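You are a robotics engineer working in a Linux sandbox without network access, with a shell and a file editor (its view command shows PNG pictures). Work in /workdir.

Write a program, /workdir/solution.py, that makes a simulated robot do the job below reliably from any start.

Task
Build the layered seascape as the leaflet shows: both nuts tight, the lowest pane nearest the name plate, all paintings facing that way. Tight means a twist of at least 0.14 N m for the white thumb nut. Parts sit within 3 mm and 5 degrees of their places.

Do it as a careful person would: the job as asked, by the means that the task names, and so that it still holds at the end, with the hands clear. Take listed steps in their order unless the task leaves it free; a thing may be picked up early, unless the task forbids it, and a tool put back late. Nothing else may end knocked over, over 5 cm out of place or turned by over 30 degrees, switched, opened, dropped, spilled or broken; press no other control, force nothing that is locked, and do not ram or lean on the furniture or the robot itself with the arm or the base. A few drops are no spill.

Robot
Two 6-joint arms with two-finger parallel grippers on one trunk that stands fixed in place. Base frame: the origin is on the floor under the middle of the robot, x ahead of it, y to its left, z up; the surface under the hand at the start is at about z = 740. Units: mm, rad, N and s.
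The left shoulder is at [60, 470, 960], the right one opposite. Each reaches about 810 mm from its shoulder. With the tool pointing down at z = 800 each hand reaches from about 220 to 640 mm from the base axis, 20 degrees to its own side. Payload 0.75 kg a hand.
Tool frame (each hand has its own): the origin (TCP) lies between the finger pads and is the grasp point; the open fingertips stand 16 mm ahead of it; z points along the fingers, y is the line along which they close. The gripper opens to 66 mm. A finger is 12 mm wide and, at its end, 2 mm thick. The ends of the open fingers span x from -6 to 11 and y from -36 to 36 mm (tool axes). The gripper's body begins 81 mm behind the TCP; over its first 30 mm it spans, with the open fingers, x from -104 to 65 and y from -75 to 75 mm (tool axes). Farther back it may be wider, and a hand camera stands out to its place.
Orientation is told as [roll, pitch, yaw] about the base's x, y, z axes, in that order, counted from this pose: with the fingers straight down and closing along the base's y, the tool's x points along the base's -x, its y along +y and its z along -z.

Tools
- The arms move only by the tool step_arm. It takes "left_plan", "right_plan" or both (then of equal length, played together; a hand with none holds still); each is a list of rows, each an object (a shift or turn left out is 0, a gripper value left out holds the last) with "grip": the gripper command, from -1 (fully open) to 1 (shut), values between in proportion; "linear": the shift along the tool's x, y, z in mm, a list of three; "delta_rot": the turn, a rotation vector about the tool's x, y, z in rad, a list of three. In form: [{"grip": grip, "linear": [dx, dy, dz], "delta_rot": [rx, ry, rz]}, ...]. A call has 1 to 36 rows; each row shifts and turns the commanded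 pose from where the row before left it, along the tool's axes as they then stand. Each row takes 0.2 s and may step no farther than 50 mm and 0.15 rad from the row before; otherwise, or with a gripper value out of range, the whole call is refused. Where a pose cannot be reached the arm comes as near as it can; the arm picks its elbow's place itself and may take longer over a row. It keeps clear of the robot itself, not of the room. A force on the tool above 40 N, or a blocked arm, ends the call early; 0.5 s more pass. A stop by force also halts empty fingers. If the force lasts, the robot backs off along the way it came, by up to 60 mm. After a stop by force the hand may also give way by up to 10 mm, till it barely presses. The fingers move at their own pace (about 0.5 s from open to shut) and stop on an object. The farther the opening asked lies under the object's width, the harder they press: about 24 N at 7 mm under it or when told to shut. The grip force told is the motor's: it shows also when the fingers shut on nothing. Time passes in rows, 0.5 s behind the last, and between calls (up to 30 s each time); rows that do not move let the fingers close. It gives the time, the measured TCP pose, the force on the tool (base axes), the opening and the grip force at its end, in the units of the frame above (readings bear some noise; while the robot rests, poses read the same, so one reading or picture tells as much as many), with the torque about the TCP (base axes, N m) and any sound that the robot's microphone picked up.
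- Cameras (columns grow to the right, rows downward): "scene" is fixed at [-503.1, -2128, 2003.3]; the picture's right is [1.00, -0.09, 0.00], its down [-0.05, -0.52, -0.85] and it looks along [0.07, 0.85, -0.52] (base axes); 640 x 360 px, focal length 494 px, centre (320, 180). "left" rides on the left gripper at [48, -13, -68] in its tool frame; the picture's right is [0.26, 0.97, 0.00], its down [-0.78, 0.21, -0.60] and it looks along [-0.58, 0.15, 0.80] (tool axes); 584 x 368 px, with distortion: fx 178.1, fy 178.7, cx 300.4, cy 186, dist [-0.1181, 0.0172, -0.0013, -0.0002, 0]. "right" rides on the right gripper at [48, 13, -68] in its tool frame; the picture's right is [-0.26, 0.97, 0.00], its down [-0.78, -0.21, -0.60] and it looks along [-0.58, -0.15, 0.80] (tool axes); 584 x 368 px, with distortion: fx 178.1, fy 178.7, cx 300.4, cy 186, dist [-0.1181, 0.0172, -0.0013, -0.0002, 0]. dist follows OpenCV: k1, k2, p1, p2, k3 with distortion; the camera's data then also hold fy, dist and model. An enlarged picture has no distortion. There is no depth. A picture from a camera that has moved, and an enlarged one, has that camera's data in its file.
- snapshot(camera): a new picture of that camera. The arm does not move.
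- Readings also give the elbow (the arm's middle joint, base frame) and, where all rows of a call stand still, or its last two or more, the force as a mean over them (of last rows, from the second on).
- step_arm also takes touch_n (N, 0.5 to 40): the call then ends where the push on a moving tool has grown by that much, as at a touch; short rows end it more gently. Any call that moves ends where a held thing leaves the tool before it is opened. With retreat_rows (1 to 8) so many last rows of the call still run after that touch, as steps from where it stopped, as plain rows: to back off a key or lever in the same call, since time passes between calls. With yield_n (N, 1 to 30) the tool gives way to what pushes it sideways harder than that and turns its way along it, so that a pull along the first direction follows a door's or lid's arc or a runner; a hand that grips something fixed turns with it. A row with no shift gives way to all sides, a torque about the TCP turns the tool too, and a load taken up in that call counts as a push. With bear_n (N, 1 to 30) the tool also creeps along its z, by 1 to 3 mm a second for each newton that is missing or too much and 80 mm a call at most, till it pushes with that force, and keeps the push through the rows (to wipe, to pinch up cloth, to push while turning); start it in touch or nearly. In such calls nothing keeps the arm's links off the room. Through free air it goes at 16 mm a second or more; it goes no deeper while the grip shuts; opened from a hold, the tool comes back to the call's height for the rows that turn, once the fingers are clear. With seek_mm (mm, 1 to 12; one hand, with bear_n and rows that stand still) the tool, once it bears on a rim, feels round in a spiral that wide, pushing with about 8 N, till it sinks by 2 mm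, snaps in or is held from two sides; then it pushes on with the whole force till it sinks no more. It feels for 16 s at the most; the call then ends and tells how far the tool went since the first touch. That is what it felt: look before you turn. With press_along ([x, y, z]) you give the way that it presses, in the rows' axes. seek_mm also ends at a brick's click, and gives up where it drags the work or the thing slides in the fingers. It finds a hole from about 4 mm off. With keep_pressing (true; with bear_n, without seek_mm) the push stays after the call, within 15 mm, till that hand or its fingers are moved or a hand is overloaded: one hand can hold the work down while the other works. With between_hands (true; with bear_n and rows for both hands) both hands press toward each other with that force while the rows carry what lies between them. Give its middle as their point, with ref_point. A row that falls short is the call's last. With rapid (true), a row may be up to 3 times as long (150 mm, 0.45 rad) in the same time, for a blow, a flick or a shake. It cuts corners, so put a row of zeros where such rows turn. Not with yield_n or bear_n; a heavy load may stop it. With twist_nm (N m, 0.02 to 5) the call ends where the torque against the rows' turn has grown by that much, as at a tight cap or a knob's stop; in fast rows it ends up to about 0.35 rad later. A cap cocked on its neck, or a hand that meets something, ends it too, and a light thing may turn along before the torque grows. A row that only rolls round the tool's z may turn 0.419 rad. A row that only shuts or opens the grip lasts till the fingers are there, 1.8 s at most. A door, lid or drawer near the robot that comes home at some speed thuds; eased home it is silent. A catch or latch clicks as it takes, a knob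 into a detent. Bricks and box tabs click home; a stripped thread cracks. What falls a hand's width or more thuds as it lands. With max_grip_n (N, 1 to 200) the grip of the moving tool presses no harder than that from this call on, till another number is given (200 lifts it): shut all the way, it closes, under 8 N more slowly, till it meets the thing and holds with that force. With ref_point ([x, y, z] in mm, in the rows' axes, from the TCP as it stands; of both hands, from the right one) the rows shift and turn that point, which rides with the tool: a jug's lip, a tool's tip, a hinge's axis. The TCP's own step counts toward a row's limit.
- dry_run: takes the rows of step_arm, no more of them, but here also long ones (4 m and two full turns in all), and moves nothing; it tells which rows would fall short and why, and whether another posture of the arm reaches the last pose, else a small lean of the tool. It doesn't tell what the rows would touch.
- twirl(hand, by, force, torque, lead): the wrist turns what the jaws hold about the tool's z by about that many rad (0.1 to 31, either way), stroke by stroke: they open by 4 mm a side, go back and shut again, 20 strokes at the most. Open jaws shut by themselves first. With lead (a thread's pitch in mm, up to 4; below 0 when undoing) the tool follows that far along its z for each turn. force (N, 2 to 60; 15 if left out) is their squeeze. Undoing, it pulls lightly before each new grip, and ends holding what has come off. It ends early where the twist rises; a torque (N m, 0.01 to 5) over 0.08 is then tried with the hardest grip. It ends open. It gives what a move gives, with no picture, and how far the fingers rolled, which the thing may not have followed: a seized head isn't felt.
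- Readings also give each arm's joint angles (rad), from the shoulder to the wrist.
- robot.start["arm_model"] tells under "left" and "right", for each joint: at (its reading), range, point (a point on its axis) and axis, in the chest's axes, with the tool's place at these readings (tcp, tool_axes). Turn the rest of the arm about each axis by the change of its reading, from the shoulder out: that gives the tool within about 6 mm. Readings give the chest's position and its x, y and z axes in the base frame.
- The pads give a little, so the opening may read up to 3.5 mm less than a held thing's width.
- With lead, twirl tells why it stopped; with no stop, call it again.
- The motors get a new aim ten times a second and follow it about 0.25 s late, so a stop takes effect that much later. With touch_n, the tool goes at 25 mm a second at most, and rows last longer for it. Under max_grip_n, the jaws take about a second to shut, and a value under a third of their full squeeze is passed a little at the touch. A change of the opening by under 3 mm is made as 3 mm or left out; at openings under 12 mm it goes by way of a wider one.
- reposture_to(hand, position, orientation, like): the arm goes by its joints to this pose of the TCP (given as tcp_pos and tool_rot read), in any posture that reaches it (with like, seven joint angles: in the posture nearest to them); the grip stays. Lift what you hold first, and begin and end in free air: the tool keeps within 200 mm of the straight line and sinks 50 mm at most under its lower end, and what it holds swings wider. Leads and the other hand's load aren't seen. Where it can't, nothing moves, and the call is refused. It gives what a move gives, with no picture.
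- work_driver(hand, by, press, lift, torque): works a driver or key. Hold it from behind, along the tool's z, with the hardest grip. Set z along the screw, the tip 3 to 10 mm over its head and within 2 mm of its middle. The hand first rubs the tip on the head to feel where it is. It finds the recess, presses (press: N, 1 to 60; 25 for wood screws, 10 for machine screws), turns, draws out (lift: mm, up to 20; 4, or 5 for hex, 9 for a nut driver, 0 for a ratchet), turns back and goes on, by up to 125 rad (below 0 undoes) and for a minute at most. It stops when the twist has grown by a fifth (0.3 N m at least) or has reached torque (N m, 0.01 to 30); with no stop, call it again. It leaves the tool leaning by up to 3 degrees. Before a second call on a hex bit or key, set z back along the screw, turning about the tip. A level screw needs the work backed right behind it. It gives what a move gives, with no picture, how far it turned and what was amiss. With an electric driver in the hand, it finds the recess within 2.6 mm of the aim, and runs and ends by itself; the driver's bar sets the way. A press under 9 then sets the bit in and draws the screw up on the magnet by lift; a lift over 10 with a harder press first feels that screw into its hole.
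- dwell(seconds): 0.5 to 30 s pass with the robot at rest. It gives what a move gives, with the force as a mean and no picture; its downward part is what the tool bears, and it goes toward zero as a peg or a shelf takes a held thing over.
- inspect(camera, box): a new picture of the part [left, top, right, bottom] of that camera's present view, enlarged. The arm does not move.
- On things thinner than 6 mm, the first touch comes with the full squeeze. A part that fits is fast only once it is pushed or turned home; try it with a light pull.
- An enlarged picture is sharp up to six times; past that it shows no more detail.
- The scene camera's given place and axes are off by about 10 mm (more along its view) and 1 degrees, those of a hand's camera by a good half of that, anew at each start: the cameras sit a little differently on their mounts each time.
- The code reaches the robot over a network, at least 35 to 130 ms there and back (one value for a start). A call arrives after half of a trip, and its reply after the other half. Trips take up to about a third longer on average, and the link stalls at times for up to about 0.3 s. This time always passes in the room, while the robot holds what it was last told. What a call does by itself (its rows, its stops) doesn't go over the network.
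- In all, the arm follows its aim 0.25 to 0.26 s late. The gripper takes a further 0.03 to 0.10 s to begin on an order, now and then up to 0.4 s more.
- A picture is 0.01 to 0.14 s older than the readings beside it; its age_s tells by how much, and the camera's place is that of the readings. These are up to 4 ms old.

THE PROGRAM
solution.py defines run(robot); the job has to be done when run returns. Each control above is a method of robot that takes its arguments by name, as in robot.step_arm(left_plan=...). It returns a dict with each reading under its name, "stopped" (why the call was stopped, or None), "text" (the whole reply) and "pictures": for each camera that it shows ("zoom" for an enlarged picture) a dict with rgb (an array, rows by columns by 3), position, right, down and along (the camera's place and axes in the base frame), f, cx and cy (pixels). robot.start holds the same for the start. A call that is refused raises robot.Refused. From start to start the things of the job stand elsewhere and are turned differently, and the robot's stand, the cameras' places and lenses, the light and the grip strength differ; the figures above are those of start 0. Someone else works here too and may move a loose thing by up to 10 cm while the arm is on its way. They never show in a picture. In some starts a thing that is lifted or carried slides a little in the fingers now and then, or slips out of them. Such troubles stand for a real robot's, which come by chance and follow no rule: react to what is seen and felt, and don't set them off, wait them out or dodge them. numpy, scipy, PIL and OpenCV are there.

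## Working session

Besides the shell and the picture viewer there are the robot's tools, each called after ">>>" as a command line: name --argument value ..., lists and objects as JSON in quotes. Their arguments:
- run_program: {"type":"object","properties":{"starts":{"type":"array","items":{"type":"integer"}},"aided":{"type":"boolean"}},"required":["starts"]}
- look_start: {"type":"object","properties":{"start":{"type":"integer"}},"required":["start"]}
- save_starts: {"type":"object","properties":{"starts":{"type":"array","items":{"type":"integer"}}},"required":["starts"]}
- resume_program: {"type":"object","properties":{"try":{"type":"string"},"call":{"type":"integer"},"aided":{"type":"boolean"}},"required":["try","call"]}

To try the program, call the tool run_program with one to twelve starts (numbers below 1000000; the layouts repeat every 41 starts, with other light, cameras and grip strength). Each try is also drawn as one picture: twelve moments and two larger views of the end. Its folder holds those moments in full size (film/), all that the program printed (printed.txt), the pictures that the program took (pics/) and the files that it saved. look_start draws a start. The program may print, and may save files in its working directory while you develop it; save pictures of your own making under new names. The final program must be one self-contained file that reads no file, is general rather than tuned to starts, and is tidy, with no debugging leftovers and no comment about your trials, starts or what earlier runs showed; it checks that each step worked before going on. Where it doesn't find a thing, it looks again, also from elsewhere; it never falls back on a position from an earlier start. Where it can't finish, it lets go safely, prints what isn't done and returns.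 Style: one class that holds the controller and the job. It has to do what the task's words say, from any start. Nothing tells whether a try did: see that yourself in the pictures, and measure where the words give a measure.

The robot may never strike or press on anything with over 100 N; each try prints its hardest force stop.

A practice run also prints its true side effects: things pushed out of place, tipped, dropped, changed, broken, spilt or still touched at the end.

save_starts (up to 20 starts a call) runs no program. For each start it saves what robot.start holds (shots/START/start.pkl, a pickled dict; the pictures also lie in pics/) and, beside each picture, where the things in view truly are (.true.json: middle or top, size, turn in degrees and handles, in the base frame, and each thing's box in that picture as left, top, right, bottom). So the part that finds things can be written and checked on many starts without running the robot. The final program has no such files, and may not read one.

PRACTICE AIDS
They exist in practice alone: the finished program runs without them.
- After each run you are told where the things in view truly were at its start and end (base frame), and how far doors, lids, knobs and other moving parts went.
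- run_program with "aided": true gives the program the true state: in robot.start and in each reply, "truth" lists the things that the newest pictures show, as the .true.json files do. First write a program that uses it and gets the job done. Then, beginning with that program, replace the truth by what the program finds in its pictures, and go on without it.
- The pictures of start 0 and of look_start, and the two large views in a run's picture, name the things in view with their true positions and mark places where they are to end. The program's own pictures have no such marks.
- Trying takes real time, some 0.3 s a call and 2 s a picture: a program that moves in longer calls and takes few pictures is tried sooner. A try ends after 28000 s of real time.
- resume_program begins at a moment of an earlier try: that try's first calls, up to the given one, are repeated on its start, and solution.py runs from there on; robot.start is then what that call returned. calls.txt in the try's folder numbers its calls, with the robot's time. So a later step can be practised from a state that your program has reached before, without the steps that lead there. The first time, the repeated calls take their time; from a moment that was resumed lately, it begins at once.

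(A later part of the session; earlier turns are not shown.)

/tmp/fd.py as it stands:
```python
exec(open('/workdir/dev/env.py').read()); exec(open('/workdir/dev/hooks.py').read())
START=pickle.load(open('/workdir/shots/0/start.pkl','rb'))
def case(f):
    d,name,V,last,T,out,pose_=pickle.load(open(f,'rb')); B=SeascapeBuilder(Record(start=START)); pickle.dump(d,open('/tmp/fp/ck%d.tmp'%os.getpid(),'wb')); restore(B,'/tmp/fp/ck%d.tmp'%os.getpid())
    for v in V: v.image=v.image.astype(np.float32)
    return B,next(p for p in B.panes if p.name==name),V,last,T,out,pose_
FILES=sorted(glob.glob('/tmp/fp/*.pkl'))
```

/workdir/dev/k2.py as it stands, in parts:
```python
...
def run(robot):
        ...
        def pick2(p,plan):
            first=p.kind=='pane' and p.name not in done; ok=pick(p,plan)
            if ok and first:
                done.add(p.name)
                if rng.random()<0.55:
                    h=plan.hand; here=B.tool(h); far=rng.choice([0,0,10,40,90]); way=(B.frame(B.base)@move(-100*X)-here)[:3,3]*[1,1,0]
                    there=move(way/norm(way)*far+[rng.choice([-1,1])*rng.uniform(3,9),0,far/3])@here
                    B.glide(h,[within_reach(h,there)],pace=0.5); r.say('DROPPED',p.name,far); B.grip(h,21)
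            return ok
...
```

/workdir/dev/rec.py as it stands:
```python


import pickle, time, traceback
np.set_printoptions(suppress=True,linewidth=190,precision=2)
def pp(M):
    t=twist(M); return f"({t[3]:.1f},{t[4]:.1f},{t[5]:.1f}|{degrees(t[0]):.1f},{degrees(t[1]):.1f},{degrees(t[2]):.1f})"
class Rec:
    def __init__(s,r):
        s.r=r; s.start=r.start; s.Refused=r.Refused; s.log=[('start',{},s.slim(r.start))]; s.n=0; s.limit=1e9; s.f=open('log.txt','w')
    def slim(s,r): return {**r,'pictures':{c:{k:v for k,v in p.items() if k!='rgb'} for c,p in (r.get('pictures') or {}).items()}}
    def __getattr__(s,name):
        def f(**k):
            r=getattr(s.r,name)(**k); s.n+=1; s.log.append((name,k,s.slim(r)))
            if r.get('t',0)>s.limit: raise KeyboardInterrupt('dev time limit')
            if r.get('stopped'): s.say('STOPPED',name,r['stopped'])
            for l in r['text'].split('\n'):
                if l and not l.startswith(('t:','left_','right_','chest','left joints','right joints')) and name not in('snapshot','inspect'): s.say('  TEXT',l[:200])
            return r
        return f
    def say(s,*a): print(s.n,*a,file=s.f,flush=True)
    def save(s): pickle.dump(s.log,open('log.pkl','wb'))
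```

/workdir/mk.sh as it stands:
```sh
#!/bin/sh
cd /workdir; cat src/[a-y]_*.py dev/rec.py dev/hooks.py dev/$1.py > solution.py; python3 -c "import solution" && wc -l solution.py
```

```bash
cd /workdir && cat /tmp/t10.py; sed -i 's/t=T\[0\];/t=T;/' /tmp/t11.py; OMP_NUM_THREADS=1 timeout 550 python3 /tmp/t11.py
```

```text
exec(open('/tmp/fd.py').read())
k,n=int(sys.argv[1]),int(sys.argv[2]); nv=int(sys.argv[3]) if len(sys.argv)>3 else 4
seen=set()
for f in FILES[k::n]:
    B,p,V,last,T,out,M=case(f)
    if len(V)!=nv: continue
    info=[]; m=B.match; sg=B.sight
    def match(thing,views,poses,*a):
        info.append(carry(poses[1],p.shape.middle)-T['centre']); rows=[]
        def sight(*b,**c):
            fit=sg(*b,**c); rows.append((fit.size,fit.share) if B.telling(b[0],p,fit) else (0,0)); return fit
        B.sight=sight; o=m(thing,views,poses,*a); r=np.array(rows[:len(poses)*len(views)]).reshape(len(poses),-1,2); info.append((r[...,0]*r[...,1]).sum(1)/(r[...,0].sum(1)+1e-9)); return o
    B.match=match; t0=time.time(); ok=B.find_pane(p,V,last); M=B.frame(p) if ok else np.eye(4)
    d=carry(M,p.shape.middle)-T['centre']; tl=degrees(np.arccos(min(1,M[2,2])))
    print(f[8:15],p.name[:6],f"t{T['tilt']:3d} z{T['centre'][2]:.0f}",'ok ' if ok and norm(d)<9 and abs(tl-T['tilt'])<4 else 'BAD' if ok else '-- ',d.round() if ok else '','cem',info[0].round(),'shares',info[1],f'{time.time()-t0:.0f}s',flush=True)
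246_386.pkl lighthouse pane [603.0, 306.0, 778.0] 72 est [605. 304. 777.] 71 roll 0 0.5s ('left', 27.0, array([46.,  0., 44.]), array([-0.91,  0.  ,  0.42]), 58)
    tool z [ 0.65  0.48 -0.59] tips in pane [[43.0, -2.0, 46.0], [75.0, 19.0, 46.0]] tip heights [27.  8.] gap [9.]
    tool z [ 0.65  0.48 -0.59] tips in pane [[19.0, -2.0, 46.0], [51.0, 19.0, 46.0]] tip heights [27.  8.] gap [9.]
    tool z [ 0.65  0.48 -0.59] tips in pane [[-23.0, -95.0, 46.0], [9.0, -75.0, 46.0]] tip heights [115.  96.] gap [56.]
246_404.pkl lighthouse pane [591.0, 330.0, 764.0] 90 est [593. 329. 764.] 89 roll 0 0.8s ('left', 29.6, array([-49.,   0.,  49.]), array([ 1., -0., -0.]), 38)
    tool z [-0.02 -0.79 -0.62] tips in pane [[-48.0, -17.0, 50.0], [-71.0, 13.0, 50.0]] tip heights [31.  1.] gap [4.]
    tool z [-0.02 -0.79 -0.62] tips in pane [[-24.0, -17.0, 50.0], [-47.0, 13.0, 50.0]] tip heights [31.  1.] gap [4.]
    tool z [-0.02 -0.79 -0.62] tips in pane [[-9.0, -78.0, 50.0], [-32.0, -48.0, 50.0]] tip heights [91. 61.] gap [23.]
246_422.pkl lighthouse pane [594.0, 297.0, 764.0] 90 est [596. 295. 764.] 89 roll -1 0.6s ('left', 28.6, array([-49.,   0.,  43.]), array([ 1., -0., -0.]), 38)
    tool z [ 0.08 -0.78 -0.62] tips in pane [[-71.0, 13.0, 42.0], [-48.0, -17.0, 42.0]] tip heights [ 2. 32.] gap [5.]
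    tool z [ 0.08 -0.78 -0.62] tips in pane [[-47.0, 13.0, 42.0], [-24.0, -17.0, 42.0]] tip heights [ 1. 31.] gap [5.]
    tool z [ 0.08 -0.78 -0.62] tips in pane [[-33.0, -47.0, 42.0], [-10.0, -77.0, 42.0]] tip heights [61. 91.] gap [28.]
246_486.pkl hill pane [653.0, -265.0, 762.0] 100 est [ 654. -265.  760.] 100 roll 0 0.5s ('right', 27.8, array([46.,  0.,  8.]), array([-0.91,  0.  ,  0.42]), 38)
    tool z [ 0.33  0.71 -0.62] tips in pane [[46.0, -16.0, 10.0], [69.0, 14.0, 10.0]] tip heights [36.  6.] gap [9.]
    tool z [ 0.33  0.71 -0.62] tips in pane [[22.0, -16.0, 10.0], [45.0, 14.0, 10.0]] tip heights [36.  6.] gap [9.]
    tool z [ 0.33  0.71 -0.62] tips in pane [[7.0, -76.0, 10.0], [31.0, -46.0, 10.0]] tip heights [95. 65.] gap [47.]
246_504.pkl hill pane [708.0, -269.0, 752.0] 90 est [ 708. -269.  752.] 90 roll 0 0.6s False
247_180.pkl sand pane [370.0, -250.0, 752.0] 90 NOT FOUND
247_352.pkl wave pane [470.0, -255.0, 765.0] 90 est [ 470. -250.  764.] 90 roll -12 0.7s ('right', 28.4, array([-49.,   0.,  13.]), array([ 0.91, -0.  , -0.42]), 58)
    tool z [ 0.42 -0.48 -0.77] tips in pane [[-73.0, -15.0, 11.0], [-46.0, 12.0, 11.0]] tip heights [16. 36.] gap [17.]
    tool z [ 0.42 -0.48 -0.77] tips in pane [[-49.0, -15.0, 11.0], [-22.0, 12.0, 11.0]] tip heights [11. 31.] gap [10.]
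    tool z [ 0.42 -0.48 -0.77] tips in pane [[-25.0, 60.0, 11.0], [3.0, 87.0, 11.0]] tip heights [79. 99.] gap [50.]
249_165.pkl sand pane [321.0, -234.0, 760.0] 108 est [ 323. -230.  761.] 108 roll 0 1.3s ('right', 29.5, array([49.,  0.,  7.]), array([-1.,  0., -0.]), 48)
    tool z [ 0.22  0.67 -0.71] tips in pane [[74.0, -15.0, 6.0], [46.0, 10.0, 6.0]] tip heights [ 2. 27.] gap [5.]
    tool z [ 0.22  0.67 -0.71] tips in pane [[50.0, -15.0, 6.0], [22.0, 10.0, 6.0]] tip heights [ 2. 27.] gap [4.]
    tool z [ 0.22  0.67 -0.71] tips in pane [[22.0, 63.0, 6.0], [-6.0, 88.0, 6.0]] tip heights [ 77. 101.] gap [36.]
252_375.pkl boat pane [466.0, 305.0, 764.0] 90 est [470. 305. 763.] 89 roll 0 1.1s ('left', 29.4, array([-53.,   0.,  43.]), array([ 1., -0., -0.]), 38)
    tool z [ 0.07 -0.78 -0.62] tips in pane [[-51.0, -19.0, 44.0], [-75.0, 11.0, 44.0]] tip heights [32.  2.] gap [6.]
    tool z [ 0.07 -0.78 -0.62] tips in pane [[-27.0, -19.0, 44.0], [-51.0, 11.0, 44.0]] tip heights [32.  2.] gap [6.]
    tool z [ 0.07 -0.78 -0.62] tips in pane [[-12.0, -80.0, 44.0], [-35.0, -51.0, 44.0]] tip heights [94. 64.] gap [28.]
252_500.pkl sunset pane [675.0, 340.0, 752.0] 90 est [681. 340. 749.] 89 roll 0 0.8s False
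254_162.pkl sand pane [329.0, -288.0, 760.0] 108 est [ 334. -285.  761.] 108 roll 0 0.7s ('right', 27.0, array([-46.,   0.,   8.]), array([ 0.91, -0.  ,  0.42]), 38)
    tool z [-0.23 -0.72 -0.66] tips in pane [[-46.0, 15.0, 10.0], [-70.0, -14.0, 10.0]] tip heights [30.  2.] gap [5.]
    tool z [-0.23 -0.72 -0.66] tips in pane [[-22.0, 15.0, 10.0], [-46.0, -14.0, 10.0]] tip heights [30.  2.] gap [5.]
    tool z [-0.23 -0.72 -0.66] tips in pane [[-7.0, 76.0, 10.0], [-30.0, 46.0, 10.0]] tip heights [88. 60.] gap [42.]
254_276.pkl surf pane [307.0, 248.0, 759.0] 104 est [309. 253. 749.] 82 roll 3 2.4s ('left', 32.3, array([54.,  0., 35.]), array([-0.91,  0.  ,  0.42]), 58)
    tool z [ 0.52  0.49 -0.7 ] tips in pane [[48.0, -10.0, 37.0], [79.0, 12.0, 37.0]] tip heights [24.  4.] gap [5.]
    tool z [ 0.52  0.49 -0.7 ] tips in pane [[24.0, -10.0, 37.0], [55.0, 12.0, 37.0]] tip heights [22.  2.] gap [4.]
    tool z [ 0.52  0.49 -0.7 ] tips in pane [[-14.0, -99.0, 37.0], [17.0, -77.0, 37.0]] tip heights [108.  88.] gap [66.]
257_260.pkl wave pane [424.0, -293.0, 759.0] 101 est [ 419. -298.  763.] 101 roll 0 0.5s ('right', 26.6, array([46.,  0.,  8.]), array([-0.91,  0.  ,  0.42]), 38)
    tool z [-0.3   0.72 -0.63] tips in pane [[70.0, -15.0, 10.0], [46.0, 15.0, 10.0]] tip heights [ 4. 33.] gap [7.]
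    tool z [-0.3   0.72 -0.63] tips in pane [[46.0, -15.0, 10.0], [22.0, 15.0, 10.0]] tip heights [ 4. 33.] gap [7.]
    tool z [-0.3   0.72 -0.63] tips in pane [[30.0, 47.0, 10.0], [7.0, 77.0, 10.0]] tip heights [64. 93.] gap [43.]
257_404.pkl lighthouse pane [455.0, 258.0, 764.0] 90 est [455. 252. 764.] 89 roll 1 0.8s ('left', 29.1, array([-53.,   0.,  49.]), array([ 1., -0., -0.]), 38)
    tool z [-0.01 -0.79 -0.62] tips in pane [[-75.0, -11.0, 50.0], [-51.0, 19.0, 50.0]] tip heights [ 3. 33.] gap [6.]
    tool z [-0.01 -0.79 -0.62] tips in pane [[-51.0, -11.0, 50.0], [-27.0, 19.0, 50.0]] tip heights [ 3. 33.] gap [6.]
    tool z [-0.01 -0.79 -0.62] tips in pane [[-35.0, 51.0, 50.0], [-11.0, 81.0, 50.0]] tip heights [65. 95.] gap [34.]
259_240.pkl surf pane [329.0, 288.0, 752.0] 90 NOT FOUND
259_353.pkl wave pane [539.0, -264.0, 759.0] 101 est [ 543. -262.  756.] 101 roll 0 0.7s ('right', 28.7, array([49.,  0.,  7.]), array([-1.,  0., -0.]), 38)
    tool z [-0.11  0.79 -0.6 ] tips in pane [[48.0, -17.0, 6.0], [71.0, 13.0, 6.0]] tip heights [32.  3.] gap [5.]
    tool z [-0.11  0.79 -0.6 ] tips in pane [[24.0, -17.0, 6.0], [47.0, 13.0, 6.0]] tip heights [32.  3.] gap [5.]
    tool z [-0.11  0.79 -0.6 ] tips in pane [[9.0, -78.0, 6.0], [32.0, -48.0, 6.0]] tip heights [92. 62.] gap [29.]
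259_448.pkl lighthouse pane [590.0, 278.0, 777.0] 72 est [591. 281. 777.] 72 roll -1 0.5s ('left', 27.0, array([-46.,   0.,  62.]), array([ 0.91, -0.  ,  0.42]), 38)
    tool z [ 0.58 -0.71 -0.4 ] tips in pane [[-69.0, 14.0, 64.0], [-46.0, -16.0, 64.0]] tip heights [19. 48.] gap [14.]
    tool z [ 0.58 -0.71 -0.4 ] tips in pane [[-45.0, 14.0, 64.0], [-22.0, -16.0, 64.0]] tip heights [19. 47.] gap [10.]
    tool z [ 0.58 -0.71 -0.4 ] tips in pane [[-31.0, -45.0, 64.0], [-8.0, -76.0, 64.0]] tip heights [ 75. 104.] gap [34.]
260_327.pkl boat pane [386.0, 220.0, 769.0] 90 est [394. 218. 768.] 90 roll 5 1.7s ('left', 32.4, array([-57.,   0.,  22.]), array([ 1., -0., -0.]), 48)
    tool z [-0.03 -0.67 -0.74] tips in pane [[-50.0, 14.0, 21.0], [-80.0, -9.0, 21.0]] tip heights [28.  2.] gap [6.]
    tool z [-0.03 -0.67 -0.74] tips in pane [[-26.0, 14.0, 21.0], [-56.0, -9.0, 21.0]] tip heights [30.  4.] gap [7.]
    tool z [-0.03 -0.67 -0.74] tips in pane [[8.0, 99.0, 21.0], [-22.0, 76.0, 21.0]] tip heights [118.  92.] gap [71.]
260_440.pkl lighthouse pane [483.0, 292.0, 762.0] 78 est [494. 288. 761.] 78 roll 0 0.7s ('left', 29.2, array([-49.,   0.,  61.]), array([ 1., -0., -0.]), 38)
    tool z [-0.13 -0.79 -0.6 ] tips in pane [[-48.0, 17.0, 60.0], [-71.0, -13.0, 60.0]] tip heights [31.  2.] gap [4.]
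    tool z [-0.13 -0.79 -0.6 ] tips in pane [[-24.0, 17.0, 60.0], [-47.0, -13.0, 60.0]] tip heights [31.  2.] gap [4.]
    tool z [-0.13 -0.79 -0.6 ] tips in pane [[-8.0, 78.0, 60.0], [-32.0, 48.0, 60.0]] tip heights [92. 62.] gap [46.]
261_396.pkl hill pane [575.0, -265.0, 764.0] 90 est [ 575. -266.  765.] 90 roll 0 0.5s ('right', 28.0, array([49.,  0., 55.]), array([-1.,  0., -0.]), 38)
    tool z [-0.    0.79 -0.62] tips in pane [[48.0, 17.0, 56.0], [71.0, -13.0, 56.0]] tip heights [32.  2.] gap [6.]
    tool z [-0.    0.79 -0.62] tips in pane [[24.0, 17.0, 56.0], [47.0, -13.0, 56.0]] tip heights [32.  2.] gap [6.]
    tool z [-0.    0.79 -0.62] tips in pane [[9.0, 78.0, 56.0], [32.0, 48.0, 56.0]] tip heights [93. 63.] gap [50.]
267_403.pkl lighthouse pane [443.0, 240.0, 762.0] 78 est [438. 238. 764.] 83 roll 0 0.6s ('left', 27.4, array([-49.,   0.,  79.]), array([ 1., -0., -0.]), 38)
    tool z [-0.08 -0.79 -0.61] tips in pane [[-48.0, 17.0, 78.0], [-71.0, -13.0, 78.0]] tip heights [34.  4.] gap [7.]
    tool z [-0.08 -0.79 -0.61] tips in pane [[-24.0, 17.0, 78.0], [-47.0, -13.0, 78.0]] tip heights [34.  4.] gap [7.]
    tool z [-0.08 -0.79 -0.61] tips in pane [[-8.0, 78.0, 78.0], [-32.0, 48.0, 78.0]] tip heights [95. 66.] gap [46.]
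267_516.pkl hill pane [495.0, -302.0, 761.0] 81 est [ 488. -305.  759.] 81 roll -1 0.7s ('right', 28.4, array([-49.,   0.,  97.]), array([ 0.91, -0.  , -0.42]), 48)
    tool z [ 0.31 -0.61 -0.73] tips in pane [[-74.0, -15.0, 95.0], [-46.0, 11.0, 95.0]] tip heights [ 5. 30.] gap [8.]
    tool z [ 0.31 -0.61 -0.73] tips in pane [[-50.0, -15.0, 95.0], [-22.0, 11.0, 95.0]] tip heights [ 5. 30.] gap [8.]
    tool z [ 0.31 -0.61 -0.73] tips in pane [[-24.0, 62.0, 95.0], [4.0, 88.0, 95.0]] tip heights [ 79. 105.] gap [54.]
268_311.pkl lighthouse pane [454.0, 305.0, 764.0] 90 est [463. 302. 764.] 90 roll 0 0.7s ('left', 28.3, array([-49.,   0.,  49.]), array([ 1., -0., -0.]), 38)
    tool z [ 0.01 -0.79 -0.62] tips in pane [[-71.0, -13.0, 50.0], [-48.0, 17.0, 50.0]] tip heights [ 1. 31.] gap [4.]
    tool z [ 0.01 -0.79 -0.62] tips in pane [[-47.0, -13.0, 50.0], [-24.0, 17.0, 50.0]] tip heights [ 1. 31.] gap [4.]
    tool z [ 0.01 -0.79 -0.62] tips in pane [[-32.0, 48.0, 50.0], [-8.0, 78.0, 50.0]] tip heights [62. 92.] gap [33.]
268_448.pkl hill pane [516.0, -268.0, 760.0] 82 est [ 520. -272.  764.] 84 roll 0 0.5s ('right', 27.7, array([49.,  0., 76.]), array([-1.,  0., -0.]), 38)
    tool z [-0.08  0.79 -0.61] tips in pane [[48.0, 17.0, 77.0], [71.0, -13.0, 77.0]] tip heights [33.  4.] gap [7.]
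    tool z [-0.08  0.79 -0.61] tips in pane [[24.0, 17.0, 77.0], [47.0, -13.0, 77.0]] tip heights [33.  3.] gap [6.]
    tool z [-0.08  0.79 -0.61] tips in pane [[9.0, 77.0, 77.0], [32.0, 47.0, 77.0]] tip heights [93. 63.] gap [48.]
```

```bash
cd /workdir && cat dev/env.py && OMP_NUM_THREADS=1 timeout 550 python3 dev/off.py 0 38; cat dev/sum.sh; cat dev/lg.sh
```

```text
import glob,pickle,time,json,sys,os
exec(''.join(open(f).read() for f in sorted(glob.glob('/workdir/src/[a-y]_*.py'))))
np.set_printoptions(suppress=True,linewidth=190,precision=2)
def overlay(view,items,scale=1.5,blockers=()):
    im=cv2.resize(view.image.clip(0,255).astype(np.uint8),None,fx=scale,fy=scale,interpolation=cv2.INTER_CUBIC)
    for it in items:
        shape,M,lens=it[:3]; e=visible_edges(view,shape,M,lens,it[3] if len(it)>3 else blockers)
        if e is None: continue
        for a in (e.pixels+.5)*scale-.5: cv2.circle(im,tuple(int(round(v*4)) for v in a),3,(255,0,255),-1,cv2.LINE_AA,2)
    return im
def sheet(ims,name='/tmp/m.png',cols=2):
    h=max(i.shape[0] for i in ims);w=max(i.shape[1] for i in ims)
    ims=[np.pad(i,((0,h-i.shape[0]),(0,w-i.shape[1]),(0,0))) for i in ims]; ims+=[ims[0]*0]*(-len(ims)%cols)
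    cv2.imwrite(name,np.vstack([np.hstack(ims[i:i+cols]) for i in range(0,len(ims),cols)])[...,::-1])
def label(im,t): cv2.putText(im,str(t),(4,16),0,.5,(255,0,0),1,cv2.LINE_AA); return im
def pp(M):
    t=twist(M); return f"({t[3]:.1f},{t[4]:.1f},{t[5]:.1f}|{degrees(t[0]):.1f},{degrees(t[1]):.1f},{degrees(t[2]):.1f})"
def load(d):
    d='/workdir/runs/'+d; L=pickle.load(open(d+'/log.pkl','rb')); F=sorted(glob.glob(d+'/pics/*.png'),key=lambda f:int(f.split('/')[-1].split('_')[0]))
    for n,(name,k,r) in enumerate(L):
        for c,p in r['pictures'].items():
            f=next((f for f in F if f.endswith(c+'.png')),None)
            if f: F.remove(f); p['rgb']=cv2.imread(f)[...,::-1]
    return L
def truths(L):
    T={}
    for n,k,r in L:
        for t in r.get('truth') or []: T[(t['name'],tuple(t['centre']))]=t
    return list(T.values())
def views_of(L):
    B=SeascapeBuilder(Record(start=L[0][2])); V=[]
    for n,(name,k,r) in enumerate(L):
        if 'left_tcp_pos' in r:
            B.reply=r
            for h,a in B.arms.items(): a.q=backward(h,reading_pose(r,h))
        for c,p in r['pictures'].items():
            if c!='scene' and k.get('camera')!='scene': v=B.view_of(k.get('camera',c),p); v.n=n; V.append(v)
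    return B,V
0  ligh:l2/24 rail:l0/16 rail:r4/16>(355,-30) rail:r1/32 nut:r0/8>(355,-150) nut:l1/8>(355,170) home(427,15) base:l1/40 nut:r0/0 nut:l0/0 sand:r-0/8 <r-30,211> surf:l-0/8 <l-29,216> wave:r-0/16 <r-28,222> boat:l-0/16 <l-28,227> ligh:l0/16 <l-27,232> hill:r2/32 <r-28,237> suns:l6/40 <l-26,243> sim 806 cpu 15
38  ligh:r1/16 rail:l0/16 rail:r0/8 nut:l5/42>(299,149) home(386,14) base:r0/24 nut:r0/0 nut:l0/0 sand:r-0/8 <r-30,211> surf:l-0/8 <l-29,216> wave:r-0/8 <r-28,222> boat:l-0/8 <l-28,227> ligh:l-0/8 <l-27,232> hill:r0/24 <r-28,237> suns:l0/24 <l-26,243> sim 736 cpu 9
#!/bin/sh
# one line per run: steps with tries
for d in /workdir/runs/$1_*; do printf "%s: " $(basename $d | sed 's/.*start//'); awk '/ MARK /{printf "%s@%d ", $3, $1} /ENTERED -> False/{printf "x"} /ENTERED -> True/{printf "+"} / RECOVER [a-z]/{printf "R(%d)",$1} / LOCATE [a-z]/{printf "L%s(%d)",substr($3,1,2),$1} /STOPPED/{printf "S(%d)",$1} /out of reach/{printf "O(%d)",$1} /SET_DOWN [a-z]/{printf "d"} /TAKE_HOLD -> False/{printf "t"} /SCREW -> False/{printf "N(%d)",$1} /SCREW -> True/{printf "n"}' $d/log.txt; echo; done
#!/bin/sh
# lg.sh RUN FROM TO [pattern to drop]
awk -v a=$2 -v b=$3 '$1>=a && $1<=b' /workdir/runs/$1/log.txt | grep -v "${4:-TRUE}" | grep -v "  TEXT stopped" | sed -E 's/(miss \[[^]]*\]) \[[^]]*\]/\1/; s/ +/ /g; s/; the commanded.*//' | cut -c1-170
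```

```bash
cd /workdir && sed -i 's/rng.random()<0.55/rng.random()<0.65/' dev/k2.py && ./mk.sh k2
```

```text
2213 solution.py
```

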